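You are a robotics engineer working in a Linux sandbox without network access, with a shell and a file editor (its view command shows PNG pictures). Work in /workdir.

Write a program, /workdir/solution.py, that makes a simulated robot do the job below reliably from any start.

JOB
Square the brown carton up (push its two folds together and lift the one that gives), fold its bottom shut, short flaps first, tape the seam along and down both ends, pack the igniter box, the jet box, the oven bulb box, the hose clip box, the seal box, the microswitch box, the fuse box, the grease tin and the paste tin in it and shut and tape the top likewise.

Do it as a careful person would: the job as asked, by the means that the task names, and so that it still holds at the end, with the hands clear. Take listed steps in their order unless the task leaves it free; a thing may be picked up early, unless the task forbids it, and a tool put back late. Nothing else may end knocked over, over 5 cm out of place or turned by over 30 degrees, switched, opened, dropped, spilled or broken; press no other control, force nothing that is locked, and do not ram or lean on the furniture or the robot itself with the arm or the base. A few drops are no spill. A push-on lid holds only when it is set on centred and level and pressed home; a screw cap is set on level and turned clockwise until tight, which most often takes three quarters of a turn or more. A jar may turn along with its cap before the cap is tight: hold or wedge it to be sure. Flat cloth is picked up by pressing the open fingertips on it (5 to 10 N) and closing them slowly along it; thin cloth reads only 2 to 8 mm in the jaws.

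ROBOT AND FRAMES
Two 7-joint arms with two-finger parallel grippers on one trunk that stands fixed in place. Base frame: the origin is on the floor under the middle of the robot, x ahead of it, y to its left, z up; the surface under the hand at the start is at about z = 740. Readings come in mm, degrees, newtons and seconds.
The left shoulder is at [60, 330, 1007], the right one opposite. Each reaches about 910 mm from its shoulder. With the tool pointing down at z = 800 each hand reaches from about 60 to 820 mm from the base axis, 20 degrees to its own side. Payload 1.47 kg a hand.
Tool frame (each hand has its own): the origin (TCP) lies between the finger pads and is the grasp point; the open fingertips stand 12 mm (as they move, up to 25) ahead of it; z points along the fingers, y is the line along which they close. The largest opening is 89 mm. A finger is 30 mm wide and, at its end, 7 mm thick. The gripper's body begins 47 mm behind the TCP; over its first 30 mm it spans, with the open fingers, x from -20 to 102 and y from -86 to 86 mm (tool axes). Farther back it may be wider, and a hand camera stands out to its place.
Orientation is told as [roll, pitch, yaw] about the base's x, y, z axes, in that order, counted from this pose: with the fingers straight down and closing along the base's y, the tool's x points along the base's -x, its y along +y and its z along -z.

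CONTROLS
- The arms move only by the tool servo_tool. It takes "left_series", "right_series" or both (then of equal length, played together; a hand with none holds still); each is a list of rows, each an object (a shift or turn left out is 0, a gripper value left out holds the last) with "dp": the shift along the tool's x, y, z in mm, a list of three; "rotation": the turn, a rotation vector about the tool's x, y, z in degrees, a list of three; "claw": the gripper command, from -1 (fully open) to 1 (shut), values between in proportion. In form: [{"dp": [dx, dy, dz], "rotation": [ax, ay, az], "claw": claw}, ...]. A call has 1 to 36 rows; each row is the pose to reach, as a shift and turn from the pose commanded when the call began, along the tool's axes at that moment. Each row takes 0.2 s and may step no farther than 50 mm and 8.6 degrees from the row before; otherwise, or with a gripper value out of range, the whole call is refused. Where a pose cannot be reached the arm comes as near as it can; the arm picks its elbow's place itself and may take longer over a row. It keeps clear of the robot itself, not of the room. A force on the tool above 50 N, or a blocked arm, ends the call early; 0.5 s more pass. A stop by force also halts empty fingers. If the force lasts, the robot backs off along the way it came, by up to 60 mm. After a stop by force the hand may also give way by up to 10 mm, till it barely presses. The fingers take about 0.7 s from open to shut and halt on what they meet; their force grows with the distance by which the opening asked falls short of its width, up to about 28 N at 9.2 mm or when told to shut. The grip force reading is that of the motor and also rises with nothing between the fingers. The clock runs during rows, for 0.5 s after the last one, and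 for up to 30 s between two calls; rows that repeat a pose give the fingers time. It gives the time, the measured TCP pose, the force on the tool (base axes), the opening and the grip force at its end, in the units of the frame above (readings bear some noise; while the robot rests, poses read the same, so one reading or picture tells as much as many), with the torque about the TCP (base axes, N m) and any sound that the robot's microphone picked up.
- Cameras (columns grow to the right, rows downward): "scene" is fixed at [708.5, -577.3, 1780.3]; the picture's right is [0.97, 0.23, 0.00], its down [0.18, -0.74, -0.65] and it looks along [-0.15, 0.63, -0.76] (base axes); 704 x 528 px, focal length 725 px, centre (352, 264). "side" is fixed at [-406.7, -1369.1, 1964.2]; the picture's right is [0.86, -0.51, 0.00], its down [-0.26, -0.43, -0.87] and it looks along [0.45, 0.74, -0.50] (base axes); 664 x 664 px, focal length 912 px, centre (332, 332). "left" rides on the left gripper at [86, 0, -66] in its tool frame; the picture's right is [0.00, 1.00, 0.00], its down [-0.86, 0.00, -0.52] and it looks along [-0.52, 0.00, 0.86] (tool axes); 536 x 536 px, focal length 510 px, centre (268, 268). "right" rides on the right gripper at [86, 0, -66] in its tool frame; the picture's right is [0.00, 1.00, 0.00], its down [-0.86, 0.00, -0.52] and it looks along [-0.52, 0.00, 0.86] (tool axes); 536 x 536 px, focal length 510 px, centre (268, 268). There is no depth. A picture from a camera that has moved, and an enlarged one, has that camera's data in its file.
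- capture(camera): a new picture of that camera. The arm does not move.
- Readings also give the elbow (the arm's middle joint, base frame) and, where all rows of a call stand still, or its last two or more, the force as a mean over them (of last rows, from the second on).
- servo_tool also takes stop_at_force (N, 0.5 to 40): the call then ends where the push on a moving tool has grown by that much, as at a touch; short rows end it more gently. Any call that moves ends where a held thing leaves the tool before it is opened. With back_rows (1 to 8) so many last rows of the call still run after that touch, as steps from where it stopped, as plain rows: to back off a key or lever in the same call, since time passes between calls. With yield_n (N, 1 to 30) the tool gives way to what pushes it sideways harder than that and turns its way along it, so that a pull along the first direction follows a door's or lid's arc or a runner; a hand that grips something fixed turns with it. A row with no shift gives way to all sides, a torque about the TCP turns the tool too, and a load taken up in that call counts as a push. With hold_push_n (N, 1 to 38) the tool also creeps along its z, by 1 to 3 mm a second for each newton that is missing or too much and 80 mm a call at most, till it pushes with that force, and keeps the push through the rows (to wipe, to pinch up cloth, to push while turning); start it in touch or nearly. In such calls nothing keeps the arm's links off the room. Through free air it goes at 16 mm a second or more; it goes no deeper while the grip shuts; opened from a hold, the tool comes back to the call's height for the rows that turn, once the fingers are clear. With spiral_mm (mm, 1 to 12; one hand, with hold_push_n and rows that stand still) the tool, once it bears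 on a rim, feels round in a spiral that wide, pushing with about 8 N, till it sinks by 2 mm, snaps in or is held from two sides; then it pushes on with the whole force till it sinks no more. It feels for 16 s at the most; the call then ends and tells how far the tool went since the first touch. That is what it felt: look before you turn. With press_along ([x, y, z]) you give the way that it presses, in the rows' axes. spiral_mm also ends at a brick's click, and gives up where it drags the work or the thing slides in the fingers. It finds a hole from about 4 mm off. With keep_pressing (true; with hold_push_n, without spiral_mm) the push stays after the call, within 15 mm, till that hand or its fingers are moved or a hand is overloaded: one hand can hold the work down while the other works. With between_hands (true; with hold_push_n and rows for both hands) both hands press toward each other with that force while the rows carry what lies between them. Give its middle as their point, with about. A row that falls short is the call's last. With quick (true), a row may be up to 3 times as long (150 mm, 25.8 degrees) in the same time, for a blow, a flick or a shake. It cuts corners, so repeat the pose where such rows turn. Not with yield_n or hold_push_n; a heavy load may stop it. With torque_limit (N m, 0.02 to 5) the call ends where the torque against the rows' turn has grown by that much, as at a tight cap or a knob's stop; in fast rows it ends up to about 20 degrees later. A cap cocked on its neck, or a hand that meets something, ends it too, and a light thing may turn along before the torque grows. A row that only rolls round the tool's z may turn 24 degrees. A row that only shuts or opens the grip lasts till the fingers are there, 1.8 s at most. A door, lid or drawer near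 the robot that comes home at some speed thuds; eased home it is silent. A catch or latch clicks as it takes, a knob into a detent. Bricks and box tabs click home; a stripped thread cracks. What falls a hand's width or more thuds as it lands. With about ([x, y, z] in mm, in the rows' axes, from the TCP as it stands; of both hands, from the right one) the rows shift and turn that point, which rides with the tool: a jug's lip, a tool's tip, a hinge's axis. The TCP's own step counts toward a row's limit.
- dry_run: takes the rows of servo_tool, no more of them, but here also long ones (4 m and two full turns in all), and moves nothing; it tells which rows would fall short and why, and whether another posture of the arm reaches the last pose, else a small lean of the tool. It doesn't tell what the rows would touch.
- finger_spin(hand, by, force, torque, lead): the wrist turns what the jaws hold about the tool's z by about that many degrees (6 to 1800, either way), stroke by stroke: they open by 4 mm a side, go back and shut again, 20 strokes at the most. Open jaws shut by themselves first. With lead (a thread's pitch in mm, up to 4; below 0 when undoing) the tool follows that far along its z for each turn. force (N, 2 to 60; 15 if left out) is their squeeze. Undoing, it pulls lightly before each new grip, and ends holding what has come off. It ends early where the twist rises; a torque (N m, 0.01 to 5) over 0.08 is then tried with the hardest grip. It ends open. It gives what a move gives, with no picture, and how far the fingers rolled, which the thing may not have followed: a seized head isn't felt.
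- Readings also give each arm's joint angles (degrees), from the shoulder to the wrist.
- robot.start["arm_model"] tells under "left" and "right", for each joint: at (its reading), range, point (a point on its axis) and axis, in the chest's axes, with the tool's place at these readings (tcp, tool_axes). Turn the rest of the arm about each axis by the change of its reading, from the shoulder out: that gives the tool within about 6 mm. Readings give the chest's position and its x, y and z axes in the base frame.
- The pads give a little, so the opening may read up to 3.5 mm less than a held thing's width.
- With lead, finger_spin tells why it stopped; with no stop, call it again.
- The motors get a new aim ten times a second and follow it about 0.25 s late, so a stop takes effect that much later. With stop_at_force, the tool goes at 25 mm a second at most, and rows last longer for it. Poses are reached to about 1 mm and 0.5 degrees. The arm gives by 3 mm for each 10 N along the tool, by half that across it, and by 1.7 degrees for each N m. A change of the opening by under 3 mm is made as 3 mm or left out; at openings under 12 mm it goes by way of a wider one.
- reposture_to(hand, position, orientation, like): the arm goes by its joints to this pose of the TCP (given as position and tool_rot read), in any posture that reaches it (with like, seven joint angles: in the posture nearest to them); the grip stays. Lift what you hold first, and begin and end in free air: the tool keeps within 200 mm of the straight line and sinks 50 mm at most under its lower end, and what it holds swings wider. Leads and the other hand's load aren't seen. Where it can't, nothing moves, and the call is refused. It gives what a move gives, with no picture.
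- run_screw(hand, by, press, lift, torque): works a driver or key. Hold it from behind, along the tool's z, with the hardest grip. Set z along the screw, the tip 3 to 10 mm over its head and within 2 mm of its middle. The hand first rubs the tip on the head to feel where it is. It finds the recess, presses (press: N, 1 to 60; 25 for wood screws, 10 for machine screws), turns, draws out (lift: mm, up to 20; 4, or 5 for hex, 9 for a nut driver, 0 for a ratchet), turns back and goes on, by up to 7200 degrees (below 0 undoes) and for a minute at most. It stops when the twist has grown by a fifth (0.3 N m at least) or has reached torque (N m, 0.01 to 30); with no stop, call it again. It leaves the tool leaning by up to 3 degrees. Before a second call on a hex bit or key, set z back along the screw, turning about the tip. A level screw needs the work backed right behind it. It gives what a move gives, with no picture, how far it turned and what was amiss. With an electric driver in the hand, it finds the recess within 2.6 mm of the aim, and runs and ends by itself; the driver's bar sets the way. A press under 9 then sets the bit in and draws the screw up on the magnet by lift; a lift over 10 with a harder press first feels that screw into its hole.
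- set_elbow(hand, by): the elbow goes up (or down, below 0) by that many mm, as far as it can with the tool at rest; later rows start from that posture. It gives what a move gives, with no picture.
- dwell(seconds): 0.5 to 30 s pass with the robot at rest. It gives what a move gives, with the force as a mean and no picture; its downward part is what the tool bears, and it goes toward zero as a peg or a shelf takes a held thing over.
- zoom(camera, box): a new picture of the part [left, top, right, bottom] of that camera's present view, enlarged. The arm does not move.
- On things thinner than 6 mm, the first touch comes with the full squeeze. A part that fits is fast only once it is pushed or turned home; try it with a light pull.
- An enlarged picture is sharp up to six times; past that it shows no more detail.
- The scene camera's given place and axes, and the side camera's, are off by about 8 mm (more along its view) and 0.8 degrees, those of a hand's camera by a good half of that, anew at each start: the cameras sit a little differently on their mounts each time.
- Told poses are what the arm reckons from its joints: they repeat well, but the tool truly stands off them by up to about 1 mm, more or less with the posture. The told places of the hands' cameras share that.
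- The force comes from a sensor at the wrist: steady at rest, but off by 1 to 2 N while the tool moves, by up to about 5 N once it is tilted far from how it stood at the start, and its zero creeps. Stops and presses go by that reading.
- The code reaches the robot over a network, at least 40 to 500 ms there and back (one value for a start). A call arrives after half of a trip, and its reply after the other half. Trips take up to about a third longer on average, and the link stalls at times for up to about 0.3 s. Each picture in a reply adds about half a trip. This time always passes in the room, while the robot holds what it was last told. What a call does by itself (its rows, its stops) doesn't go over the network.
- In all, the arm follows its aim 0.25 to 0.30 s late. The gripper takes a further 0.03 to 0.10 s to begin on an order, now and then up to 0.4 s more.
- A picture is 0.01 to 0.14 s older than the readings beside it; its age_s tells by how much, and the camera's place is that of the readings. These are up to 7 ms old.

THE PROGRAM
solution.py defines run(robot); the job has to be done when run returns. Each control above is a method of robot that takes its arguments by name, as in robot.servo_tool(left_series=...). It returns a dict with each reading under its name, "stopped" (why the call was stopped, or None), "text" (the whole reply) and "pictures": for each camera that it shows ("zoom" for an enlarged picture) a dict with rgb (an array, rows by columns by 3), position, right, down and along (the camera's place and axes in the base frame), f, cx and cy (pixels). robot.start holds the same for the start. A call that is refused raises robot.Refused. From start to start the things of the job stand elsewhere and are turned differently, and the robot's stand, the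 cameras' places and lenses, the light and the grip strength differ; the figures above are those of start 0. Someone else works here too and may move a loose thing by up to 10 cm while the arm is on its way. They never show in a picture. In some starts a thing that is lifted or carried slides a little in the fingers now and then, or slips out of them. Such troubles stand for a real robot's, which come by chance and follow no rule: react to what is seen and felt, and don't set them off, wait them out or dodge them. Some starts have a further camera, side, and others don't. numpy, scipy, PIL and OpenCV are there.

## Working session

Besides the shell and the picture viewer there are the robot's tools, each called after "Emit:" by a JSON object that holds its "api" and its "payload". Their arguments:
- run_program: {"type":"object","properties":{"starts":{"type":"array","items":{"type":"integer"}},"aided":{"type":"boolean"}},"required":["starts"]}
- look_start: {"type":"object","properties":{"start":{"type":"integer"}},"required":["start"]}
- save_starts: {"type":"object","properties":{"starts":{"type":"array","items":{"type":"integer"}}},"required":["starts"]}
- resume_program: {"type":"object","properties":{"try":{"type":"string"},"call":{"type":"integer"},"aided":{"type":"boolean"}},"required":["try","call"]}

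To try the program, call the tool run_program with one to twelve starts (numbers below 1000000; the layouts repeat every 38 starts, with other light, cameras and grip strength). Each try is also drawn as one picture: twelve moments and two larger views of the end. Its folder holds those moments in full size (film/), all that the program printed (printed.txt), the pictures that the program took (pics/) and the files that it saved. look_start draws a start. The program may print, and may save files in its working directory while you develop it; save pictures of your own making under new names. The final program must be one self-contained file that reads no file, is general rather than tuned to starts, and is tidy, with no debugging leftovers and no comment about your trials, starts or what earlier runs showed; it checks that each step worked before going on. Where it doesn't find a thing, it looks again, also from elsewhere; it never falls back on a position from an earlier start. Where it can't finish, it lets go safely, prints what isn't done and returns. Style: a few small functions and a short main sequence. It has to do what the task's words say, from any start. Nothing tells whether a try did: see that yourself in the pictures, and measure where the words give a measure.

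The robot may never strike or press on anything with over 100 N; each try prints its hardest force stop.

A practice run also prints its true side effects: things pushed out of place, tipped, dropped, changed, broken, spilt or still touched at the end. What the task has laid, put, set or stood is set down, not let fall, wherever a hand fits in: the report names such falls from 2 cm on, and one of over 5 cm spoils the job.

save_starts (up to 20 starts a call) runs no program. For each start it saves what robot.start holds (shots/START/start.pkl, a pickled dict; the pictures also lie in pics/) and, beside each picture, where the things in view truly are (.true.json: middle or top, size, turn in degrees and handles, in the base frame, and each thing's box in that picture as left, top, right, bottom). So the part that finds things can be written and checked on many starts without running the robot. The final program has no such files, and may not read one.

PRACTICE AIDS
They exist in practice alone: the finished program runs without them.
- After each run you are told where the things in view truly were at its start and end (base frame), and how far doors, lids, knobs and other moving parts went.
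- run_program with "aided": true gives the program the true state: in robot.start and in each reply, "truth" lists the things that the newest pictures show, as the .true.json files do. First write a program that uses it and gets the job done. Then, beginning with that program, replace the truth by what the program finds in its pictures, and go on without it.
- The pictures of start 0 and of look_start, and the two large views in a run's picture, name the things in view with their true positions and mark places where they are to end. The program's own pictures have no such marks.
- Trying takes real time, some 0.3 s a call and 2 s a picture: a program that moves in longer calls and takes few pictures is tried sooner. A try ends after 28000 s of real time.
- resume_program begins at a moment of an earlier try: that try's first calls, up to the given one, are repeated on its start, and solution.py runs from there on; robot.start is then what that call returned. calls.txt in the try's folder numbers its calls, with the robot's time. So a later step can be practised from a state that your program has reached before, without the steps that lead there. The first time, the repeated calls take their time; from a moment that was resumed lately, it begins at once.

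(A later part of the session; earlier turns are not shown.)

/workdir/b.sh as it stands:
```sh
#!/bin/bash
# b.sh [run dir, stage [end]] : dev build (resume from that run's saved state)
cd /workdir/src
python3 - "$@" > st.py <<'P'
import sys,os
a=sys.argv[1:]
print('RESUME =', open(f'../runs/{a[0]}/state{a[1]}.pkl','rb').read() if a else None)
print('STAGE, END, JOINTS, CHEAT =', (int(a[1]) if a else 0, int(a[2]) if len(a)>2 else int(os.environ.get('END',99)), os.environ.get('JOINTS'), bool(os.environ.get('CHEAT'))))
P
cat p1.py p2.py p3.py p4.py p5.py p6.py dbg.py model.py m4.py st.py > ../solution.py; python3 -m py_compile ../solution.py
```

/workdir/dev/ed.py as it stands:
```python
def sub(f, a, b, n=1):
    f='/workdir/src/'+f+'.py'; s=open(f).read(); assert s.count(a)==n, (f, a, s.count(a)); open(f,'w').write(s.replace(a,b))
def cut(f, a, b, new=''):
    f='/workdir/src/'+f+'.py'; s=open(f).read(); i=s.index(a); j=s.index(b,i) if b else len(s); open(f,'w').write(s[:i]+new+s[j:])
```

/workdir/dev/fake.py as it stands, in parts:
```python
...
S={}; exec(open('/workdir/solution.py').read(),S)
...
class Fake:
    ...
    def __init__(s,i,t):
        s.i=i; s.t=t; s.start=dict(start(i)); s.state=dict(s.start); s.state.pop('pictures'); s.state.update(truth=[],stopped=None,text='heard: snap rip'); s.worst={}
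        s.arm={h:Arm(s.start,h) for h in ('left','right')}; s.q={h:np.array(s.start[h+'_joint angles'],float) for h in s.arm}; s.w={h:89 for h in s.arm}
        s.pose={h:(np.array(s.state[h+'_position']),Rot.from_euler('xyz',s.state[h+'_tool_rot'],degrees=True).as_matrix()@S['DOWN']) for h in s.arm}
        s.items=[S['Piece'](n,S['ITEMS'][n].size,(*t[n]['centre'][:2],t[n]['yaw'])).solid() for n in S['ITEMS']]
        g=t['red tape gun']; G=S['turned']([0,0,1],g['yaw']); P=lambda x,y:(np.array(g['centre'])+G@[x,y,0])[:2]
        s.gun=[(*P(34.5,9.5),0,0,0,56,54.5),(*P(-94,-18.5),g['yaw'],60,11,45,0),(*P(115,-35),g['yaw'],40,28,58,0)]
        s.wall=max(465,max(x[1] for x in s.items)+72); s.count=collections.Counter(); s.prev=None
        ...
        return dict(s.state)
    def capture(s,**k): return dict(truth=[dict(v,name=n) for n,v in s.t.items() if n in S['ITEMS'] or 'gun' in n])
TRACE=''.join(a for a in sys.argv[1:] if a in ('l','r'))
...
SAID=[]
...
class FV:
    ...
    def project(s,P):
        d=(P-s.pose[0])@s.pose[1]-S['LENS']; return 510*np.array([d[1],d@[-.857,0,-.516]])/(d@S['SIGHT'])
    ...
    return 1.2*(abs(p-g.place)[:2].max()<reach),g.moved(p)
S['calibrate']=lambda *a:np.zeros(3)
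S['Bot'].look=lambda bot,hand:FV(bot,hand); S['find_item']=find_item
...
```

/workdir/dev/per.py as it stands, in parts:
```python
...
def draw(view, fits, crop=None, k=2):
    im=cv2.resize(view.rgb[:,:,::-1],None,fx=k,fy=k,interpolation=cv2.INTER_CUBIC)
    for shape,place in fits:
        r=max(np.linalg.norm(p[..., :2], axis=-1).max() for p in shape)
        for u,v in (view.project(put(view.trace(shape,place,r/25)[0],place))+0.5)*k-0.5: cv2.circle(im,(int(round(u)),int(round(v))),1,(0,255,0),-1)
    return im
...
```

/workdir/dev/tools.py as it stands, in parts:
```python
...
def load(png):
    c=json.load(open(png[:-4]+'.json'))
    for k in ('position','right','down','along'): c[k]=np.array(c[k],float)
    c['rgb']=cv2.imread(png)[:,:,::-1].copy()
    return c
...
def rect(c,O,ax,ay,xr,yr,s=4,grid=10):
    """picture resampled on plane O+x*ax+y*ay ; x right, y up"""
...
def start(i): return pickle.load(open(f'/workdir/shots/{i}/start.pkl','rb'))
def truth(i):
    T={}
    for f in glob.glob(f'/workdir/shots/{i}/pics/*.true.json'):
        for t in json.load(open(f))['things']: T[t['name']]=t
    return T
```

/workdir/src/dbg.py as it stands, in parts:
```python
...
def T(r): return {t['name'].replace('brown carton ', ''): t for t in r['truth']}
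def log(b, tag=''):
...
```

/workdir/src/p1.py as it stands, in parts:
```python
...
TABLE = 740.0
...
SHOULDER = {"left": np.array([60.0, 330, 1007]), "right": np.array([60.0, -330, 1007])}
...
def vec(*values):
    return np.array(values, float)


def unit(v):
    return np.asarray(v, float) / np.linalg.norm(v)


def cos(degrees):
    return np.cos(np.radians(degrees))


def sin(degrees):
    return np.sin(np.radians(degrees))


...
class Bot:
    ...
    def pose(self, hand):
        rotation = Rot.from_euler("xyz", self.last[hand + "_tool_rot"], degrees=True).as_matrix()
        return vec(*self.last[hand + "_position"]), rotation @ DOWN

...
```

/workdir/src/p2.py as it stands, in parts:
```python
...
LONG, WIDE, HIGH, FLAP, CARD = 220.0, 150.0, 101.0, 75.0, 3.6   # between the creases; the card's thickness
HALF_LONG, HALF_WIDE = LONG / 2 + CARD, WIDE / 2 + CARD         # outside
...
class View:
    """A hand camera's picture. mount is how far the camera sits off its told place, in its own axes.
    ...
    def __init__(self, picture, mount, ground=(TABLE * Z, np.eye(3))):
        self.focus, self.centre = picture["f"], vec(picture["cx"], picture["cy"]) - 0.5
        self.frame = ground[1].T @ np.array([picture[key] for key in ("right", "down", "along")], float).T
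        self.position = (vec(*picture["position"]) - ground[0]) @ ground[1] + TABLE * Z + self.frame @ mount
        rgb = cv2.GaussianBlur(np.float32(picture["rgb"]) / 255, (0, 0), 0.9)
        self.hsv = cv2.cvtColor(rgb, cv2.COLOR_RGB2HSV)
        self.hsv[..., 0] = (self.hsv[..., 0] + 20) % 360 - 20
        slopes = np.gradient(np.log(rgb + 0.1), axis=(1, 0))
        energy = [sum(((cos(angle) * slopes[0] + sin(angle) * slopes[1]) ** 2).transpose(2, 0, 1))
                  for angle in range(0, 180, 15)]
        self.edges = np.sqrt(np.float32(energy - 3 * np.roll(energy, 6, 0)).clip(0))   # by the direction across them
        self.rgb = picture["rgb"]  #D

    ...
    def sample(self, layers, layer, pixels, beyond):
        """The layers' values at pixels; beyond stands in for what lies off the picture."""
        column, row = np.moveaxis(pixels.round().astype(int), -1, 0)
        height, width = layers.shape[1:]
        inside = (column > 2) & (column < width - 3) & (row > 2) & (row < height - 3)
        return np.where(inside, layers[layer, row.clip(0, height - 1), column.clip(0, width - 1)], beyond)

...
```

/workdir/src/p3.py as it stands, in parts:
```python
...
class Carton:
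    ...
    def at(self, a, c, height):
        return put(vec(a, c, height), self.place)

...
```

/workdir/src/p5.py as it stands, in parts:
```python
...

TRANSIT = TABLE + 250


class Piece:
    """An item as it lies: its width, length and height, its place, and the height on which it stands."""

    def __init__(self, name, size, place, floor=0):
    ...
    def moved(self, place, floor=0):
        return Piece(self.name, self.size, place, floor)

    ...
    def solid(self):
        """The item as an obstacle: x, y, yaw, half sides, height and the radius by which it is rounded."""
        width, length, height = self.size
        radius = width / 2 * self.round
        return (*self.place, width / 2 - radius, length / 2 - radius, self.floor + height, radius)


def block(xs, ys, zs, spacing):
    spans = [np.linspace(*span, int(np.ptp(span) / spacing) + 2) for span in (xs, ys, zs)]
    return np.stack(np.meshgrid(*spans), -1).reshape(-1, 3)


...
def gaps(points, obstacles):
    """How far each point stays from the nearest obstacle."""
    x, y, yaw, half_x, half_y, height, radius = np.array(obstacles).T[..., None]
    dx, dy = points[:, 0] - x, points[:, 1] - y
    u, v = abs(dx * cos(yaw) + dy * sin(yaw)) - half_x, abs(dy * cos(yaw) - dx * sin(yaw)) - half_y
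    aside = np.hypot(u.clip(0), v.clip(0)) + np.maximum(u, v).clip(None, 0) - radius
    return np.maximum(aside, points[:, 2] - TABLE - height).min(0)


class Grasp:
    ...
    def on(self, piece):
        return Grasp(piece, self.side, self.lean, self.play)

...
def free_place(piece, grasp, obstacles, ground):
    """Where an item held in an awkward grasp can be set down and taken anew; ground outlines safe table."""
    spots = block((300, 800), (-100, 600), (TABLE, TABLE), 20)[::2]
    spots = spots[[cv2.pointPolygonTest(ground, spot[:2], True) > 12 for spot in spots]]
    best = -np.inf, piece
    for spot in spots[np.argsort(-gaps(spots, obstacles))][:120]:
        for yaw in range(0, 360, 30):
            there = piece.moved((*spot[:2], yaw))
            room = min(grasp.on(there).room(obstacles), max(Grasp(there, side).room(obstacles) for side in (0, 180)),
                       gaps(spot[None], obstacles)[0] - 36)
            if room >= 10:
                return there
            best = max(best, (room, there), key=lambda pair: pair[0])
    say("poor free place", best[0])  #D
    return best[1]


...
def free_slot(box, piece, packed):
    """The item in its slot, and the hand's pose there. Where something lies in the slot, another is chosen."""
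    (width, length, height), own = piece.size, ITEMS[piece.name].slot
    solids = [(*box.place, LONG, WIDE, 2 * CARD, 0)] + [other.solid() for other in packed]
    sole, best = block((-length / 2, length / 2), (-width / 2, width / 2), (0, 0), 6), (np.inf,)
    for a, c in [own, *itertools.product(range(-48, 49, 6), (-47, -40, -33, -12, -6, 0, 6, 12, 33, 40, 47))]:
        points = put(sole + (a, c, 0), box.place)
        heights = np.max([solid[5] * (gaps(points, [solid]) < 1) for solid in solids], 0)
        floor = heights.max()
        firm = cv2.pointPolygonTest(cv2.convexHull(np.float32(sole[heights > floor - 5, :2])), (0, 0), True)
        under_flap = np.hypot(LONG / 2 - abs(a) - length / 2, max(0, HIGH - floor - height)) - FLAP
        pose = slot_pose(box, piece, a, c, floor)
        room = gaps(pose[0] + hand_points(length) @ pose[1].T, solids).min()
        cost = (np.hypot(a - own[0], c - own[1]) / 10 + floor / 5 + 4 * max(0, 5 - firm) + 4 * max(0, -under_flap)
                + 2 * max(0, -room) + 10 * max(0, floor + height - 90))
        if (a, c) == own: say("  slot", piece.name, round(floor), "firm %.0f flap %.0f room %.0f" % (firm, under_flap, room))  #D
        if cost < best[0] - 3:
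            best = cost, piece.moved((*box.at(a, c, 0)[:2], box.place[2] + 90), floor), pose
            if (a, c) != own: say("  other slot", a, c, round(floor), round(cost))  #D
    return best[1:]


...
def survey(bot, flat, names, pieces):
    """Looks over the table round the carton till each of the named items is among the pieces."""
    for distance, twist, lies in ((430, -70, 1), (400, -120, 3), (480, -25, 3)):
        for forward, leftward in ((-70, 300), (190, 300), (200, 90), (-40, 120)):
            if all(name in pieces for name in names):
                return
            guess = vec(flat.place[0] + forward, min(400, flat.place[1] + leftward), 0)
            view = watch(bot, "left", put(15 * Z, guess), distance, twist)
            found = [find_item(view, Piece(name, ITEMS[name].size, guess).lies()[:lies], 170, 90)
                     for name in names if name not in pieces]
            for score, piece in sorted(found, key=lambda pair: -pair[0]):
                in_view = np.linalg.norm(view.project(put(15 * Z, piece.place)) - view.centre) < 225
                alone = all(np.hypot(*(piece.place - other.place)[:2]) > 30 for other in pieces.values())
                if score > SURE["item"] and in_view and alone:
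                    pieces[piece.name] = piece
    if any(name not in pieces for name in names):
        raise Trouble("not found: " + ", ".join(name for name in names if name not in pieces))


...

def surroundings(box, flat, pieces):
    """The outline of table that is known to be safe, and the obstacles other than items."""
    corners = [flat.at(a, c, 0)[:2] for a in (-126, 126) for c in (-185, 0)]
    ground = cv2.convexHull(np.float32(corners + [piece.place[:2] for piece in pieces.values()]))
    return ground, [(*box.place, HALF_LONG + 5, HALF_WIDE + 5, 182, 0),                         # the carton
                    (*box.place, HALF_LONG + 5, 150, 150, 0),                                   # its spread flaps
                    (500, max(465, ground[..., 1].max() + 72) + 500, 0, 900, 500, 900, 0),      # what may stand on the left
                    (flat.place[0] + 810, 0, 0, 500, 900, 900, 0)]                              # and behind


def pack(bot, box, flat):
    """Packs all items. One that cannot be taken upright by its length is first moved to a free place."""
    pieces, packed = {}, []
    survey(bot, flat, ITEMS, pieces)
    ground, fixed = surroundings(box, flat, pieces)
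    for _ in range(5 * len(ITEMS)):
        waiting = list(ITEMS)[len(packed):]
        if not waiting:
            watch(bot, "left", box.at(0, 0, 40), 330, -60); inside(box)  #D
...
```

View /workdir/v/a.png

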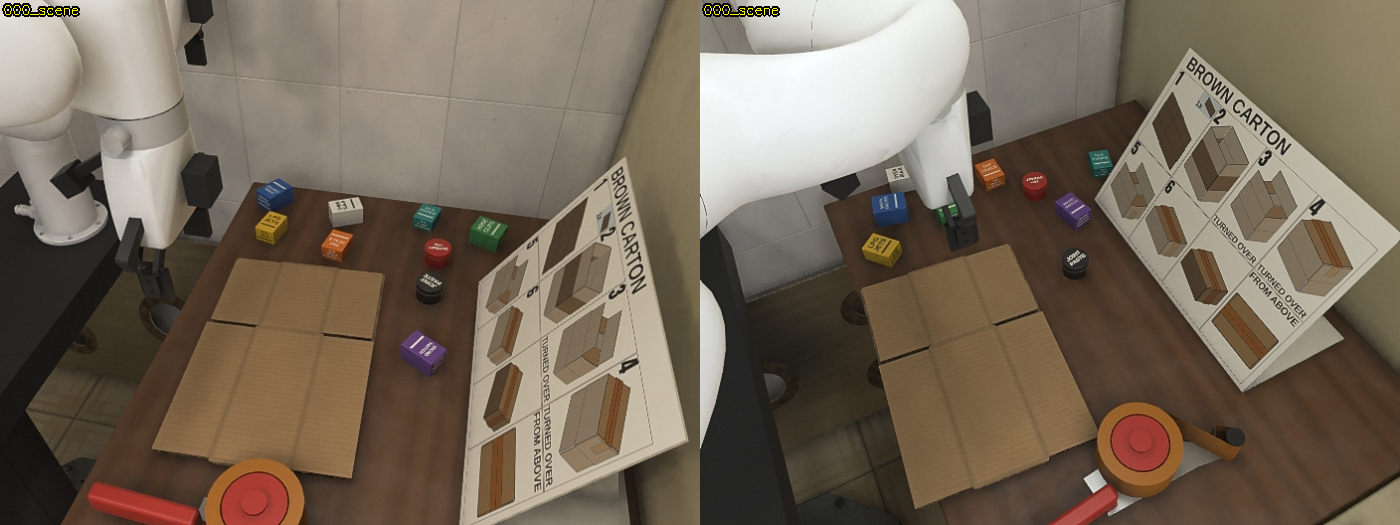

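```bash
cd /workdir && cat > v/t.py <<'E'
import sys; sys.path.insert(0,'/workdir/dev')
from tools import *
names=set()
rows=[]
for i in range(38):
    t={}
    for j in (i,i+38,i+76):
        try: t={**truth(j),**t}
        except Exception: pass
    names|=set(t)
    c=t.get('brown carton')
    if not c: continue
    e=np.array([np.cos(np.radians(c['yaw'])),np.sin(np.radians(c['yaw'])),0]); m=np.array(c['centre'])+75*e
    b=[v for k,v in t.items() if 'board' in k or 'card' in k or 'sheet' in k or 'instr' in k]
    far=sorted([(round(v['centre'][0]-m[0]),round(v['centre'][1]-m[1]),round(v['centre'][0])) for k,v in t.items() if ('box' in k or 'tin' in k)],reverse=True)[:2]
    print(i,m[:2].round(),round(c['yaw']),[( (np.array(v['centre'])-m).round().tolist(),v.get('size'),round(v.get('yaw',0))) for v in b][:1],far)
print(names)
E
python3 v/t.py
```

```text
0 [539. 119.] -84 [] [(233, 253, 772), (220, 365, 759)]
1 [524.  20.] -90 [] [(235, 381, 759), (208, 82, 732)]
3 [518.  23.] -91 [] [(220, 239, 738), (215, 311, 733)]
5 [565.  59.] -103 [] [(289, 335, 854), (216, 252, 781)]
6 [577.  23.] -94 [] [(302, 358, 879), (251, 259, 828)]
7 [584.  83.] -89 [] [(167, 305, 751), (136, 225, 720)]
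8 [626.  75.] -89 [] [(237, 303, 863), (199, 138, 825)]
9 [495. 113.] -94 [] [(263, 318, 758), (248, 99, 743)]
10 [517. 179.] -56 [] [(265, 263, 782), (223, 93, 740)]
11 [454.  15.] -95 [] [(372, 262, 826), (269, 179, 723)]
12 [638.  67.] -67 [] [(237, 270, 875), (208, 348, 846)]
13 [536. -21.] -73 [] [(293, 348, 829), (272, 242, 808)]
14 [524. 170.] -90 [] [(196, 193, 720), (195, 265, 719)]
15 [524.  70.] -90 [] [(224, 329, 748), (223, 90, 747)]
16 [584.  91.] -66 [] [(215, 359, 799), (196, 283, 780)]
17 [524.  69.] -99 [] [(284, 320, 808), (248, 195, 772)]
18 [519.  44.] -90 [] [(240, 312, 759), (198, 189, 717)]
19 [503. -32.] -73 [] [(255, 364, 758), (222, 116, 725)]
20 [624.  20.] -90 [] [(200, 88, 824), (196, 182, 820)]
21 [523. 121.] -87 [] [(276, 316, 799), (197, 31, 720)]
22 [529. 120.] -59 [] [(225, 270, 754), (210, 343, 739)]
23 [547. 127.] -94 [] [(193, 217, 740), (190, 68, 737)]
24 [524.  -2.] -80 [] [(267, 365, 791), (235, 272, 759)]
25 [524. 120.] -90 [] [(262, 270, 786), (221, 97, 745)]
26 [574.  70.] -90 [] [(242, 326, 816), (223, 171, 797)]
27 [476. 153.] -85 [] [(325, 331, 801), (253, 288, 729)]
29 [622.  11.] -71 [] [(210, 306, 832), (155, 158, 777)]
30 [604.  -5.] -81 [] [(133, 138, 737), (60, 324, 664)]
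31 [624.  20.] -90 [] [(233, 247, 857), (218, 153, 842)]
32 [487.  50.] -66 [] [(252, 173, 739), (219, 350, 706)]
33 [570. -28.] -84 [] [(211, 383, 781), (165, 118, 735)]
35 [531. 119.] -102 [] [(250, 262, 781), (209, 86, 740)]
36 [524. 120.] -90 [] [(231, 291, 755), (190, 208, 714)]
37 [602.  58.] -70 [] [(190, 326, 792), (122, 193, 724)]
{'microswitch box', 'brown carton right top flap', 'brown carton back bottom flap', 'brown carton right bottom flap', 'brown carton right wall', 'brown carton left top flap', 'brown carton back top flap', 'paste tin', 'red tape gun', 'brown carton left bottom flap', 'brown carton inside', 'fuse box', 'brown carton left wall', 'grease tin', 'seal box', 'jet box', 'oven bulb box', 'hose clip box', 'brown carton back wall', 'igniter box', 'brown carton', 'brown carton front bottom flap'}
```

```bash
cd /workdir && sed -n 1,40p dev/tools.py | cut -c1-170
```

```text
import sys, json, pickle, glob, numpy as np, cv2
sys.path.insert(0,'/workdir/dev')
from scipy.spatial.transform import Rotation as Rot
def load(png):
    c=json.load(open(png[:-4]+'.json'))
    for k in ('position','right','down','along'): c[k]=np.array(c[k],float)
    c['rgb']=cv2.imread(png)[:,:,::-1].copy()
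    return c
def proj(c,P):
    d=np.asarray(P,float)-c['position']; z=d@c['along']
    return np.stack([c['cx']+c['f']*(d@c['right'])/z, c['cy']+c['f']*(d@c['down'])/z],-1)
def ray(c,u,v): return c['along']+c['right']*(u-c['cx'])/c['f']+c['down']*(v-c['cy'])/c['f']
def onz(c,u,v,z):
    d=ray(c,u,v); return c['position']+d*(z-c['position'][2])/d[2]
def rect(c,O,ax,ay,xr,yr,s=4,grid=10):
    """picture resampled on plane O+x*ax+y*ay ; x right, y up"""
    xs=np.arange(xr[0],xr[1],1/s); ys=np.arange(yr[1],yr[0],-1/s)
    X,Y=np.meshgrid(xs,ys); P=np.asarray(O,float)+X[...,None]*np.asarray(ax,float)+Y[...,None]*np.asarray(ay,float)
    uv=(proj(c,P)-0.5).astype(np.float32)
    im=cv2.remap(c['rgb'][:,:,::-1].copy(),uv[...,0],uv[...,1],cv2.INTER_CUBIC)
    if grid:
        ov=im.copy()
        for x in range(int(np.ceil(xr[0]/grid))*grid,int(xr[1]),grid):
            u=int(round((x-xr[0])*s)); cv2.line(ov,(u,0),(u,im.shape[0]),(0,255,0) if x%(5*grid)==0 else (255,255,0),1)
        for y in range(int(np.ceil(yr[0]/grid))*grid,int(yr[1]),grid):
            v=int(round((yr[1]-y)*s)); cv2.line(ov,(0,v),(im.shape[1],v),(0,255,0) if y%(5*grid)==0 else (255,255,0),1)
        im=cv2.addWeighted(im,0.75,ov,0.25,0)
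        for x in range(int(np.ceil(xr[0]/grid/2))*grid*2,int(xr[1]),grid*2): cv2.putText(im,str(x),(int((x-xr[0])*s)+1,10),0,0.35,(0,255,255),1)
        for y in range(int(np.ceil(yr[0]/grid/2))*grid*2,int(yr[1]),grid*2): cv2.putText(im,str(y),(1,int((yr[1]-y)*s)-1),0,0.35,(0,255,255),1)
    return im
def start(i): return pickle.load(open(f'/workdir/shots/{i}/start.pkl','rb'))
def truth(i):
    T={}
    for f in glob.glob(f'/workdir/shots/{i}/pics/*.true.json'):
        for t in json.load(open(f))['things']: T[t['name']]=t
    return T
```

```bash
cd /workdir && cat > v/t.py <<'E'
import sys; sys.path.insert(0,'/workdir/dev')
from tools import *
ims=[]
for i in (11,21,6,27,13,17,5,1,8,10,24,25):
    t=truth(i); c=t['brown carton']
    e=np.array([np.cos(np.radians(c['yaw'])),np.sin(np.radians(c['yaw'])),0]); m=np.array(c['centre'])+75*e; m[2]=740
    im=rect(load(f'/workdir/shots/{i}/pics/000_scene.png'),m,[1,0,0],[0,1,0],(-50,500),(-250,500),s=0.55,grid=50)
    cv2.putText(im,str(i),(40,40),0,1,(0,0,255),2); ims.append(im)
cv2.imwrite('v/a.png',np.vstack([np.hstack(ims[:6]),np.hstack(ims[6:])]))
E
python3 v/t.py
```

```text
(no output)
```

View /workdir/v/a.png

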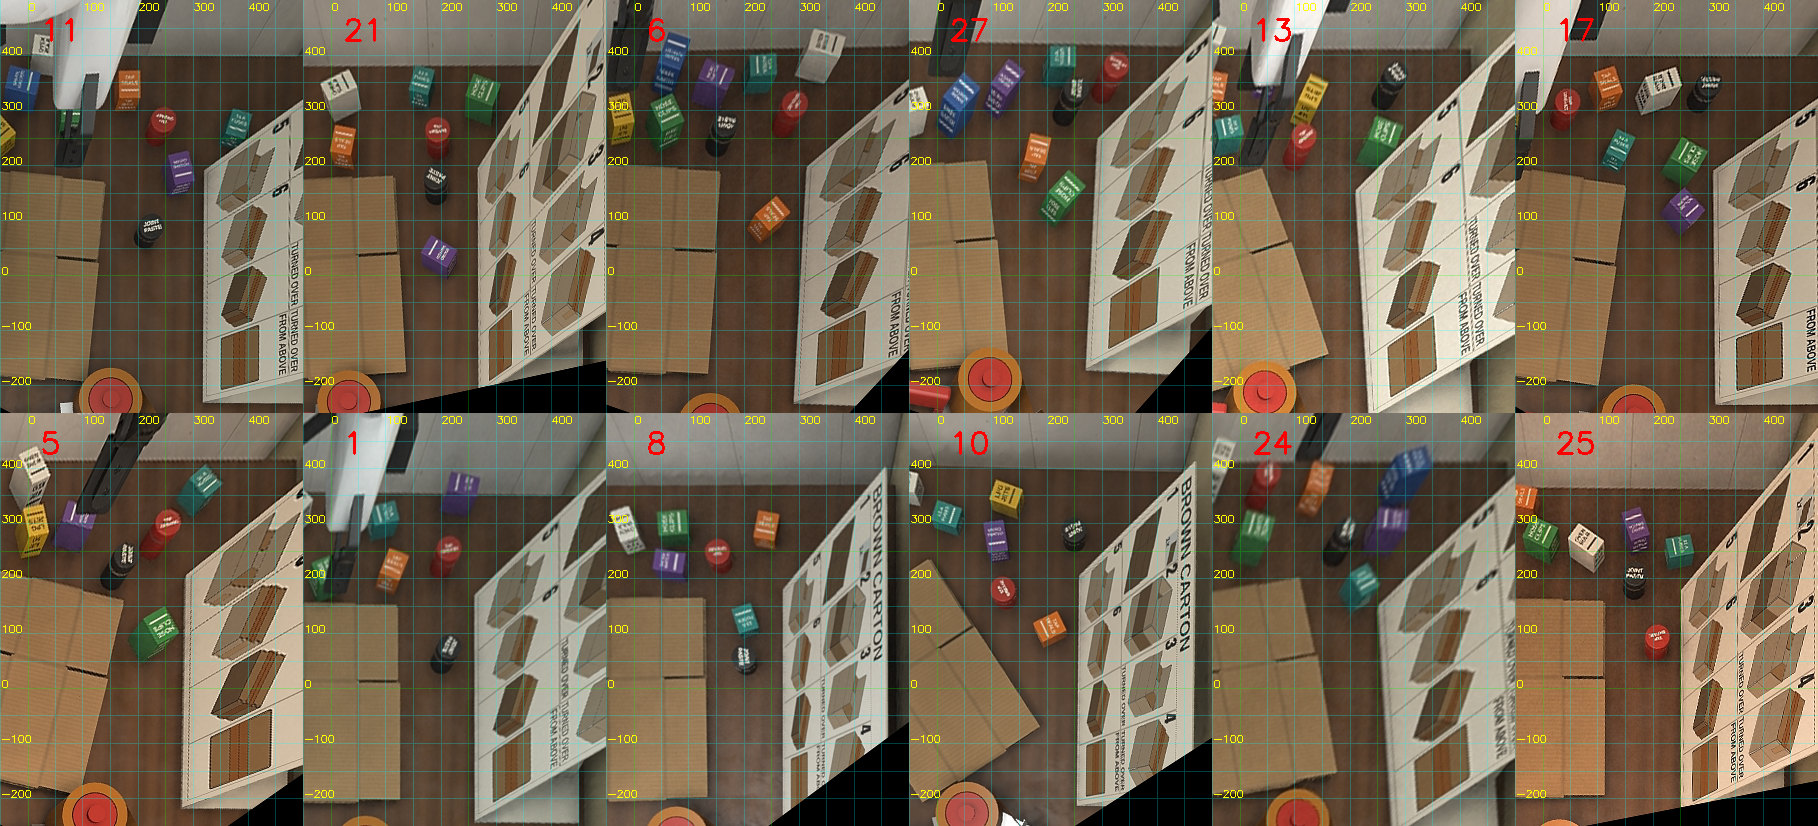

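```bash
cd /workdir && cat > v/t.py <<'E'
import sys; sys.path.insert(0,'/workdir/dev')
from tools import *
for i in range(38):
    t=truth(i); c=t.get('brown carton')
    if not c: continue
    e=np.array([np.cos(np.radians(c['yaw'])),np.sin(np.radians(c['yaw'])),0]); m=np.array(c['centre'])+75*e; m[2]=740
    cam=load(f'/workdir/shots/{i}/pics/000_scene.png')
    im=rect(cam,m,[1,0,0],[0,1,0],(180,420),(-100,330),s=1,grid=0)[::-1]
    g=cv2.GaussianBlur(im,(0,0),1).astype(float); v=g.min(2)
    # foot: first column from which rows are bright
    rows=v[0:250]; thr=(np.percentile(rows[:,:25],50)+np.percentile(rows[:,160:],70))/2
    foot=np.array([np.argmax(np.convolve(r>thr,np.ones(5),'same')>=5) for r in rows])+178
    print(i,m[:2].round(),'foot',np.median(foot[:80]),np.median(foot[-80:]),'abs',np.median(foot)+m[0].round(), end=' | ')
    if i in (8,10,21,25):
        q={8:(455,400,180),10:(460,410,185),21:(0,0,0),25:(0,0,0)}[i]
        if q[0]:
            Q=m+[q[0],q[1],0]; C=cam['position']; k=(m[1]+q[2]-C[1])/(Q[1]-C[1]); print('top',(C+k*(Q-C)-m).round(),end='')
    print()
E
python3 v/t.py
```

```text
0 [539. 119.] foot 237.0 236.0 abs 775.0 | 
1 [524.  20.] foot 262.0 262.0 abs 786.0 | 
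3 [518.  23.] foot 286.0 287.0 abs 805.0 | 
5 [565.  59.] foot 281.0 236.0 abs 847.0 | 
6 [577.  23.] foot 300.0 307.0 abs 879.0 | 
7 [584.  83.] foot 199.0 200.0 abs 784.0 | 
8 [626.  75.] foot 271.0 271.0 abs 897.0 | top [418. 180. 261.]
9 [495. 113.] foot 295.0 296.0 abs 790.0 | 
10 [517. 179.] foot 256.0 257.0 abs 773.0 | top [402. 185. 273.]
11 [454.  15.] foot 319.0 320.0 abs 774.0 | 
12 [638.  67.] foot 205.0 206.0 abs 843.0 | 
13 [536. -21.] foot 223.0 213.0 abs 754.5 | 
14 [524. 170.] foot 270.0 272.0 abs 795.0 | 
15 [524.  70.] foot 277.0 279.0 abs 801.0 | 
16 [584.  91.] foot 245.0 243.0 abs 828.0 | 
17 [524.  69.] foot 312.0 310.0 abs 835.0 | 
18 [519.  44.] foot 235.0 235.0 abs 754.0 | 
19 [503. -32.] foot 287.0 286.0 abs 789.0 | 
20 [624.  20.] foot 269.0 269.0 abs 893.0 | 
21 [523. 121.] foot 268.0 268.0 abs 791.0 | 
22 [529. 120.] foot 237.0 215.0 abs 755.0 | 
23 [547. 127.] foot 246.0 246.0 abs 793.0 | 
24 [524.  -2.] foot 263.0 253.0 abs 782.0 | 
25 [524. 120.] foot 251.0 252.0 abs 775.0 | 
26 [574.  70.] foot 266.0 267.0 abs 840.0 | 
27 [476. 153.] foot 275.5 214.5 abs 753.0 | 
29 [622.  11.] foot 214.0 213.0 abs 836.0 | 
30 [604.  -5.] foot 196.5 305.5 abs 816.0 | 
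31 [624.  20.] foot 276.0 274.0 abs 899.0 | 
32 [487.  50.] foot 313.0 312.0 abs 800.0 | 
33 [570. -28.] foot 225.0 226.0 abs 796.0 | 
35 [531. 119.] foot 259.0 256.0 abs 788.0 | 
36 [524. 120.] foot 258.0 187.5 abs 782.0 | 
37 [602.  58.] foot 221.5 234.5 abs 830.0 | 
```

```bash
cd /workdir && cat > v/e.py <<'E'
import sys; sys.path.insert(0,'/workdir/dev')
from ed import *
sub('p5','((-70, 300), (190, 300), (200, 90), (-40, 120))','((-60, 300), (200, 300), (200, 90), (-40, 120), (320, 280))')
sub('p5','''    for spot in spots[np.argsort(-gaps(spots, obstacles))][:120]:
        for yaw in range(0, 360, 30):
''','''    appeal = gaps(spots, obstacles).clip(None, 75) - np.linalg.norm(spots[:, :2] - (580, piece.place[1]), axis=1) / 10
    for spot in spots[np.argsort(-appeal)][:120]:
        for yaw in piece.place[2] + np.array(sorted(range(-180, 180, 30), key=abs)):
''')
sub('p5','''    return ground, [(*box.place''','''    board = max(flat.place[0] + 165, *(x for x, y in ground[:, 0] if y < flat.place[1] + 220)) + 90
    return ground, [(*box.place''')
sub('p5','''                    (flat.place[0] + 810, 0, 0, 500, 900, 900, 0)]                              # and behind''',
'''                    (board + 300, flat.place[1] - 200, 0, 300, 410, 280, 0)]                    # the board behind''')
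E
python3 v/e.py; ./b.sh && OMP_NUM_THREADS=1 python3 dev/fake.py | cut -c1-200; grep -c . v/fake.txt; grep "strain\|TROUBLE\|poor\|room -" v/fake.txt | cut -c1-110 | head -40
```

```text
skip 2 skip 4 skip 28 skip 34 
find_things l  wall[5] 27@8,9@16,5@31
find_things/fly l  wall[5] 27@8,9@16,5@31
tumble2/fly l  wall[2] 34@13,5@8
tumble2 l  lim[7] -0@10,-1@13,-1@12 wall[4] 48@24,34@13,8@29
tumble2 r  jump[1] 43@27
fold_short_flaps l  lim[1] -3@10
take_gun r  jump[4] 33@7,26@32,26@31
tape_seam r  lim[10] -0@7,-0@26,-0@8 wall[4] 23@19,17@33,12@13
lay_gun/fly r  wall[4] 24@19,17@33,12@13
lay_gun r  err[2] 14@31,12@20 jump[8] 35@24,35@33,33@31
return_gun r  jump[15] 46@6,40@7,34@11
tumble6/fly l  wall[5] 6@18,3@24,2@30
tumble6 l  wall[5] 6@18,3@24,2@30
tumble6 r  jump[5] 33@9,32@19,30@33
tumble7 r  jump[2] 46@9,25@26 hit[20] 4@11,2@23,2@21
pack/fly l  wall[3] 105@13,43@11,1@6 low[2] 216@13,120@11
pack l  wall[4] 105@13,89@11,5@6
carry l  wall[5] 104@11,94@13,10@6
719
5 9 strain left 27 [  3.  50.  -5.  51. -17.  54.  47.]
6 9 oven bulb box side 270 lean 32 play 13 room -26
8 2 strain left 38 [ 60.  -9. -49. 130. 130.  23. -44.]
8 6 strain left 121 [ 56.  -6. -48. 132. 114.  40. -37.]
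8 7 strain left 74 [ 57.  -4. -48. 129. 109.  38. -29.]
8 9 strain left 26 [ -6.  50.   1.  50.   7.  52. -19.]
8 12 strain right 51 [ 11.   2.   0. 128.  58.   9. -65.]
9 9 fuse box side 90 lean 44 play 13 room -4
9 9 strain left 28 [  -8.   49.   11.   49.   32.   99. -116.]
10 2 strain left 68 [ -9. -46.  32. 156. 139.  -4.  -7.]
10 3 strain left 34 [  25.  -20.   -0.  124.   -0.   76. -170.]
10 9 strain left 28 [  30.   -5.  -53.  116.   -4.   67. -122.]
11 9 strain left 125 [ 66.  28. -57. 108.   8.  21.  27.]
11 9 fuse box side 0 lean 44 play 13 room -10
11 9 strain left 54 [ 61.  24. -69.  99.  23.  73.  30.]
12 2 strain left 47 [-48. -21.  66. 128. 149.   5. -23.]
12 9 strain left 29 [  4.  51.  -4.  50. -10.  48.  27.]
13 2 strain left 62 [118. -24. -63. 151.  56. -57.  54.]
13 9 hose clip box side 270 lean 44 play 13 room -6
13 9 strain left 413 [ 80. -32. -55. 129. -27.  73. -12.]
14 3 strain left 30 [  26.  -19.   -0.  123.   -0.   76. -169.]
15 9 hose clip box side 0 lean -20 play 13 room -1
16 2 strain left 45 [-34. -36.  55. 143. 133.  11.   1.]
18 9 microswitch box side 180 lean 0 play 13 room -27
20 2 strain left 55 [ 67.  -5. -51. 128. 142.  23. -53.]
20 6 strain left 114 [ 64.  -2. -48. 129. 123.  36. -40.]
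20 7 strain left 89 [ 11.  -0.   5. 127. 120.  36. -35.]
20 7 strain right 27 [-66. -31.  50. 114.  23.  87. -22.]
21 9 microswitch box side 180 lean -12 play 13 room -18
22 2 strain left 61 [-20. -49.  53. 156. 120.   3.  26.]
24 2 strain left 41 [-24. -23.  39. 161. -25. -37. 134.]
27 2 strain right 37 [-66. -31.  50. 114.  23.  87. -22.]
30 2 strain left 40 [-37. -16.  60. 130. 147.  14. -33.]
30 TROUBLE not found: igniter box
31 2 strain left 55 [ 67.  -5. -51. 128. 142.  23. -53.]
31 6 strain left 114 [ 64.  -2. -48. 129. 123.  36. -40.]
31 7 strain left 89 [ 11.  -0.   5. 127. 120.  36. -35.]
31 9 strain left 27 [ -0.  49.   4.  52.   9.  52. -30.]
32 9 microswitch box side 90 lean -4 play 13 room -15
33 2 strain left 50 [-32. -21.  58. 134. 143.  16. -25.]
```

```bash
cd /workdir && OMP_NUM_THREADS=1 python3 dev/fake.py 13 11 l >/dev/null; grep "^13 " v/fake.txt | awk '/hose clip/{f=1} f' | grep -v "J pack" | cut -c1-110 | head -28;  grep "^11 " v/fake.txt | grep -B9 -A8 "strain left 125" | cut -c1-110; python3 - <<'E'
import sys; sys.path.insert(0,'/workdir/dev')
from tools import *
for i in (6,18,21,30,32):
    t=truth(i); print(i,{k[:5]:(round(v['centre'][0]),round(v['centre'][1]),round(v['yaw'])) for k,v in t.items() if 'box' in k or 'tin' in k or k=='brown carton'})
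E
```

```text
13 9 hose clip box side 270 lean 44 play 13 room -6
13 J FLY l [17, 35, 13, 74, 6, 54, 47] e[259, 257, 1216] p[677, -15, 975]
13 J FLY l [-1, 29, 10, 93, 18, 16, -29] e[248, 323, 1238] p[793, 227, 990]
13 J carry l [-7, 48, 20, 95, 20, -5, -39] e[312, 342, 1164] p[793, 227, 812] err 1
13 J carry l [-8, 53, 21, 94, 19, -8, -40] e[324, 346, 1144] p[793, 227, 780] err 1
13 J carry l [-8, 53, 21, 94, 19, -8, -40] e[324, 346, 1144] p[793, 227, 780] err 1
13 J carry l [-7, 47, 20, 96, 20, -4, -39] e[309, 341, 1169] p[793, 227, 820] err 1
13 J carry l [133, 67, -79, 155, 57, 27, 45] e[-92, 96, 1110] p[422, 220, 825] err 1
13 J carry l [126, 67, -67, 153, 64, 19, 45] e[-66, 79, 1105] p[422, 220, 776] err 1
13 J carry l [126, 67, -67, 153, 64, 19, 45] e[-66, 79, 1105] p[422, 220, 776] err 1
13 J carry l [133, 67, -79, 155, 57, 26, 45] e[-91, 96, 1111] p[422, 220, 825] err 1
13 9 hose clip box side 180 lean 0 play 13 room 10
13 9   slot hose clip box 7 firm 21 flap 4 room 7
13 9 strain left 413 [ 80. -32. -55. 129. -27.  73. -12.]
13 J FLY l [111, 21, -84, 139, 5, 61, 14] e[70, 210, 1279] p[363, 234, 829]
13 J FLY l [80, -32, -55, 129, -27, 73, -12] e[81, 466, 1271] p[435, 231, 990]
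13 J carry l [108, -14, -95, 144, -24, 37, -17] e[133, 387, 1290] p[435, 231, 812] err 1
13 J carry l [124, -18, -112, 144, -32, 33, -12] e[161, 394, 1279] p[435, 231, 780] err 1
13 J carry l [124, -18, -112, 144, -32, 33, -12] e[161, 394, 1279] p[435, 231, 780] err 1
13 J carry l [103, -13, -89, 144, -21, 38, -19] e[125, 381, 1293] p[435, 231, 820] err 1
13 J carry l [69, 46, -46, 85, 45, 74, -92] e[180, 123, 1184] p[514, -54, 838] err 1
13 J carry l [68, 50, -44, 86, 48, 69, -94] e[187, 113, 1166] p[514, -54, 789] err 1
13 J carry l [68, 50, -44, 86, 48, 69, -94] e[187, 113, 1166] p[514, -54, 789] err 1
13 J carry l [69, 46, -46, 85, 45, 74, -92] e[180, 123, 1184] p[514, -54, 838] err 1
13 9 seal box side 0 lean 0 play 13 room 10
13 9   slot seal box 7 firm 19 flap 3 room 4
13 J FLY l [34, 17, -25, 94, 19, 79, -47] e[180, 274, 1273] p[556, 166, 979]
13 J FLY l [2, -5, 0, 118, 0, 66, -9] e[88, 329, 1303] p[508, 315, 990]
11 J carry l [-1, 34, 0, 103, 0, 43, 0] e[267, 335, 1221] p[632, 344, 774] err 1
11 J carry l [-1, 34, 0, 103, 0, 43, 0] e[267, 335, 1221] p[632, 344, 774] err 1
11 J carry l [-1, 30, 0, 103, 0, 48, 0] e[251, 335, 1235] p[632, 344, 814] err 1
11 J carry l [18, 24, 18, 115, -22, 32, -53] e[211, 263, 1255] p[535, 4, 831] err 1
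11 J carry l [20, 30, 15, 115, -27, 26, -49] e[232, 251, 1237] p[535, 4, 782] err 1
11 J carry l [20, 30, 15, 115, -27, 26, -49] e[232, 251, 1237] p[535, 4, 782] err 1
11 J carry l [18, 24, 18, 115, -22, 32, -53] e[211, 264, 1255] p[535, 4, 831] err 1
11 J pack l [15, 11, 23, 104, -12, 54, -62] e[156, 284, 1285] p[535, 4, 990] err 1
11 9 microswitch box side 0 lean 40 play 13 room 6
11 9 strain left 125 [ 66.  28. -57. 108.   8.  21.  27.]
11 J FLY l [40, 20, -17, 106, -2, 37, -18] e[181, 247, 1266] p[628, 84, 926]
11 J FLY l [66, 28, -57, 108, 8, 21, 27] e[166, 199, 1252] p[709, 191, 990]
11 J pack l [66, 28, -57, 108, 8, 21, 27] e[166, 199, 1252] p[709, 191, 990] err 1
11 J pack l [58, 36, -47, 112, 13, 8, 26] e[199, 178, 1222] p[709, 191, 890] err 1
11 J carry l [51, 45, -38, 112, 16, -1, 27] e[232, 166, 1186] p[709, 191, 810] err 1
11 J carry l [49, 49, -35, 110, 17, -4, 27] e[246, 162, 1168] p[709, 191, 778] err 1
11 J carry l [49, 49, -35, 110, 17, -4, 27] e[246, 162, 1168] p[709, 191, 778] err 1
11 J carry l [52, 44, -39, 112, 16, 0, 26] e[229, 167, 1190] p[709, 191, 818] err 1
6 {'brown': (582, 98, -94), 'ignit': (619, 369, 161), 'jet b': (532, 282, 12), 'oven ': (879, 381, 74), 'hose ': (609, 271, 24), 'seal ': (796, 102, 130), 'micro': (694, 337, 66), 'fuse ': (778, 360, -87), 'greas': (828, 282, -124), 'paste': (710, 251, 174)}
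18 {'brown': (519, 119, -90), 'ignit': (390, 392, 24), 'jet b': (372, 254, 173), 'oven ': (519, 307, 110), 'hose ': (432, 290, -175), 'seal ': (717, 233, -47), 'micro': (697, 92, 154), 'fuse ': (615, 368, -16), 'greas': (591, 290, -91), 'paste': (759, 356, 13)}
21 {'brown': (519, 196, -87), 'ignit': (405, 463, 148), 'jet b': (425, 378, -13), 'oven ': (544, 444, 116), 'hose ': (799, 437, 69), 'seal ': (549, 355, 169), 'micro': (720, 152, -120), 'fuse ': (690, 466, -16), 'greas': (718, 367, 4), 'paste': (715, 283, 151)}
30 {'brown': (592, 69, -81), 'ignit': (384, 131, 5), 'jet b': (432, 250, -144), 'oven ': (470, 371, -107), 'hose ': (505, 273, -92), 'seal ': (737, 133, -176), 'micro': (644, 244, -99), 'fuse ': (390, 331, 64), 'greas': (596, 309, 109), 'paste': (664, 319, 179)}
32 {'brown': (456, 119, -66), 'ignit': (410, 321, 144), 'jet b': (501, 307, 53), 'oven ': (523, 404, -174), 'hose ': (698, 326, 161), 'seal ': (595, 372, 152), 'micro': (696, 84, -92), 'fuse ': (739, 223, -167), 'greas': (644, 192, 34), 'paste': (706, 400, -173)}
```

```bash
cd /workdir && cat > v/e.py <<'E'
import sys; sys.path.insert(0,'/workdir/dev')
from ed import *
sub('p5','''TRANSIT = TABLE + 250

''','''TRANSIT = TABLE + 250

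# An obstacle that stands on the table. It is rounded by radius, and leans away from the robot by slant mm a mm.
Solid = collections.namedtuple("Solid", "x y yaw half_x half_y height radius slant", defaults=(0, 0))

''')
sub('p5','''        """The item as an obstacle: x, y, yaw, half sides, height and the radius by which it is rounded."""
''','')
sub('p5','return (*self.place, width / 2 - radius','return Solid(*self.place, width / 2 - radius')
sub('p5','''    x, y, yaw, half_x, half_y, height, radius = np.array(obstacles).T[..., None]
    dx, dy = points[:, 0] - x, points[:, 1] - y
''','''    x, y, yaw, half_x, half_y, height, radius, slant = np.array(obstacles).T[..., None]
    dx, dy, dz = points[:, 0] - x - slant * (points[:, 2] - TABLE), points[:, 1] - y, points[:, 2] - TABLE
''')
sub('p5','np.maximum(aside, points[:, 2] - TABLE - height)','np.maximum(aside, dz - height)')
sub('p5','[(*box.place, LONG, WIDE, 2 * CARD, 0)]','[Solid(*box.place, LONG, WIDE, 2 * CARD)]')
sub('p5','solid[5] * (gaps','solid.height * (gaps')
cut('p5','def surroundings','def pack','''def find_board(bot, flat):
    """The x of the foot of the light board that leans back behind the carton."""
    view = View(bot.robot.capture(camera="scene")["pictures"]["scene"], np.zeros(3))
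    points = block(flat.place[0] + vec(150, 360), flat.place[1] + vec(-120, 140), (TABLE, TABLE), 3)[::2]
    light = view.sample(view.rgb.min(2)[None], 0, view.project(points), 0).reshape(-1, len(np.unique(points[:, 0])))
    light = np.median(light, 0)
    return points[int(np.argmax(light > (light.min() + light.max()) / 2)), 0]


def surroundings(bot, box, flat, pieces):
    """The outline of table that is known to be safe, and the obstacles other than items."""
    corners = [flat.at(a, c, 0)[:2] for a in (-126, 126) for c in (-185, 0)]
    ground = cv2.convexHull(np.float32(corners + [piece.place[:2] for piece in pieces.values()]))
    carton, flaps = Solid(*box.place, HALF_LONG + 5, HALF_WIDE + 5, 182), Solid(*box.place, HALF_LONG + 5, 150, 150)
    wall = Solid(500, max(465, ground[..., 1].max() + 72) + 500, 0, 900, 500, 900)
    board = Solid(find_board(bot, flat) + 290, flat.place[1] - 200, 0, 300, 405, 280, slant=0.55)
    return ground, [carton, flaps, wall, board]


''')
sub('p5','surroundings(box, flat, pieces)\n    for','surroundings(bot, box, flat, pieces)\n    for')
sub('p5','((-60, 300), (200, 300), (200, 90), (-40, 120), (320, 280))','((-60, 300), (200, 300), (200, 90), (-130, 120), (320, 280))')
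sub('p5','guess = vec(flat.place[0] + forward, min(400, flat.place[1] + leftward), 0)','guess = vec(np.clip(flat.place[0] + forward, 430, 800), min(400, flat.place[1] + leftward), 0)')
sub('p5','''            there = piece.moved((*spot[:2], yaw))
            room =''','''            there = piece.moved((*spot[:2], yaw))
            if abs(np.cross(unit(spot - SHOULDER["left"]), grasp.on(there).pose[1][:, 2])[2]) > 0.3:
                continue    # a lean to the side would twist the arm
            room =''')
sub('p2','''        rgb = cv2.GaussianBlur(np.float32(picture["rgb"]) / 255, (0, 0), 0.9)
        self.hsv = cv2.cvtColor(rgb, cv2''','''        self.rgb = cv2.GaussianBlur(np.float32(picture["rgb"]) / 255, (0, 0), 0.9)
        self.hsv = cv2.cvtColor(self.rgb, cv2''')
sub('p2','np.log(rgb + 0.1)','np.log(self.rgb + 0.1)')
sub('p2','''        self.rgb = picture["rgb"]  #D''','''        self.raw = picture["rgb"]  #D''')
E
python3 v/e.py; sed -i 's/view.rgb\[/view.raw[/' dev/per.py
python3 - <<'E'
s=open('/workdir/dev/fake.py').read()
s=s.replace("s.gun=[(*P(34.5,9.5),0,0,0,56,54.5),(*P(-94,-18.5),g['yaw'],60,11,45,0),(*P(115,-35),g['yaw'],40,28,58,0)]","s.gun=[(*P(34.5,9.5),0,0,0,56,54.5,0),(*P(-94,-18.5),g['yaw'],60,11,45,0,0),(*P(115,-35),g['yaw'],40,28,58,0,0)]")
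s=s.replace("    def capture(s,**k): return dict(truth=","    def capture(s,**k): return dict(pictures=s.start['pictures'],truth=")
s=s.replace("S['calibrate']=","_fb=S['find_board']\ndef fb(*a): x=_fb(*a); SAID.append(f'board {x:.0f}'); return x\nS['find_board']=fb\nS['calibrate']=")
open('/workdir/dev/fake.py','w').write(s)
E
./b.sh && OMP_NUM_THREADS=1 python3 dev/fake.py | grep -i "pack\|carry\|error\|line" | cut -c1-200; grep board v/fake.txt | tr '\n' ' '; echo; grep " 9 strain\|TROUBLE\|poor\|room -\|room [0-3]$" v/fake.txt | grep -v slot | cut -c1-110 | head -40
```

```text
pack/fly l  wall[1] 1@6
pack l  wall[2] 2@6,1@8
carry l  wall[2] 7@8,5@6
0 board 778 1 board 786 3 board 807 5 board 851 6 board 881 7 board 785 8 board 898 9 board 793 10 board 773 11 board 776 12 board 845 13 board 757 14 board 795 15 board 804 16 board 828 17 board 837 18 board 755 19 board 792 20 board 892 21 board 791 22 board 758 23 board 794 24 board 786 25 board 778 26 board 842 27 board 756 29 board 837 30 board 777 31 board 901 32 board 799 33 board 797 35 board 791 36 board 783 37 board 829 
3 9 paste tin side 150 lean -16 play 13 room 3
5 9 hose clip box side 90 lean 24 play 13 room 2
5 9 strain left 27 [  3.  50.  -5.  51. -17.  54.  47.]
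6 9 oven bulb box side 270 lean 32 play 13 room -26
8 9 seal box side 0 lean 24 play 13 room 1
8 9 strain left 26 [ -6.  50.   1.  50.   7.  52. -19.]
9 9 fuse box side 90 lean 44 play 13 room -4
9 9 strain left 28 [  -8.   49.   11.   49.   32.   99. -116.]
10 9 strain left 28 [  30.   -5.  -53.  116.   -4.   67. -122.]
10 9 seal box side 0 lean 40 play 13 room 1
10 9 poor free place 9.635050037883047
12 9 poor free place -4.674850453791294
12 9 strain left 44 [ 36.  59. -59.  67.  44.  34.   6.]
13 9 hose clip box side 270 lean 44 play 8 room -0
15 9 hose clip box side 0 lean -20 play 13 room -1
18 9 microswitch box side 180 lean 0 play 13 room -27
21 9 microswitch box side 180 lean -12 play 13 room -18
25 9 grease tin side 90 lean 28 play 13 room 1
30 9 igniter box side 0 lean 0 play 13 room 3
31 9 strain left 27 [ -0.  49.   4.  52.   9.  52. -30.]
32 9 microswitch box side 90 lean -4 play 13 room -15
```

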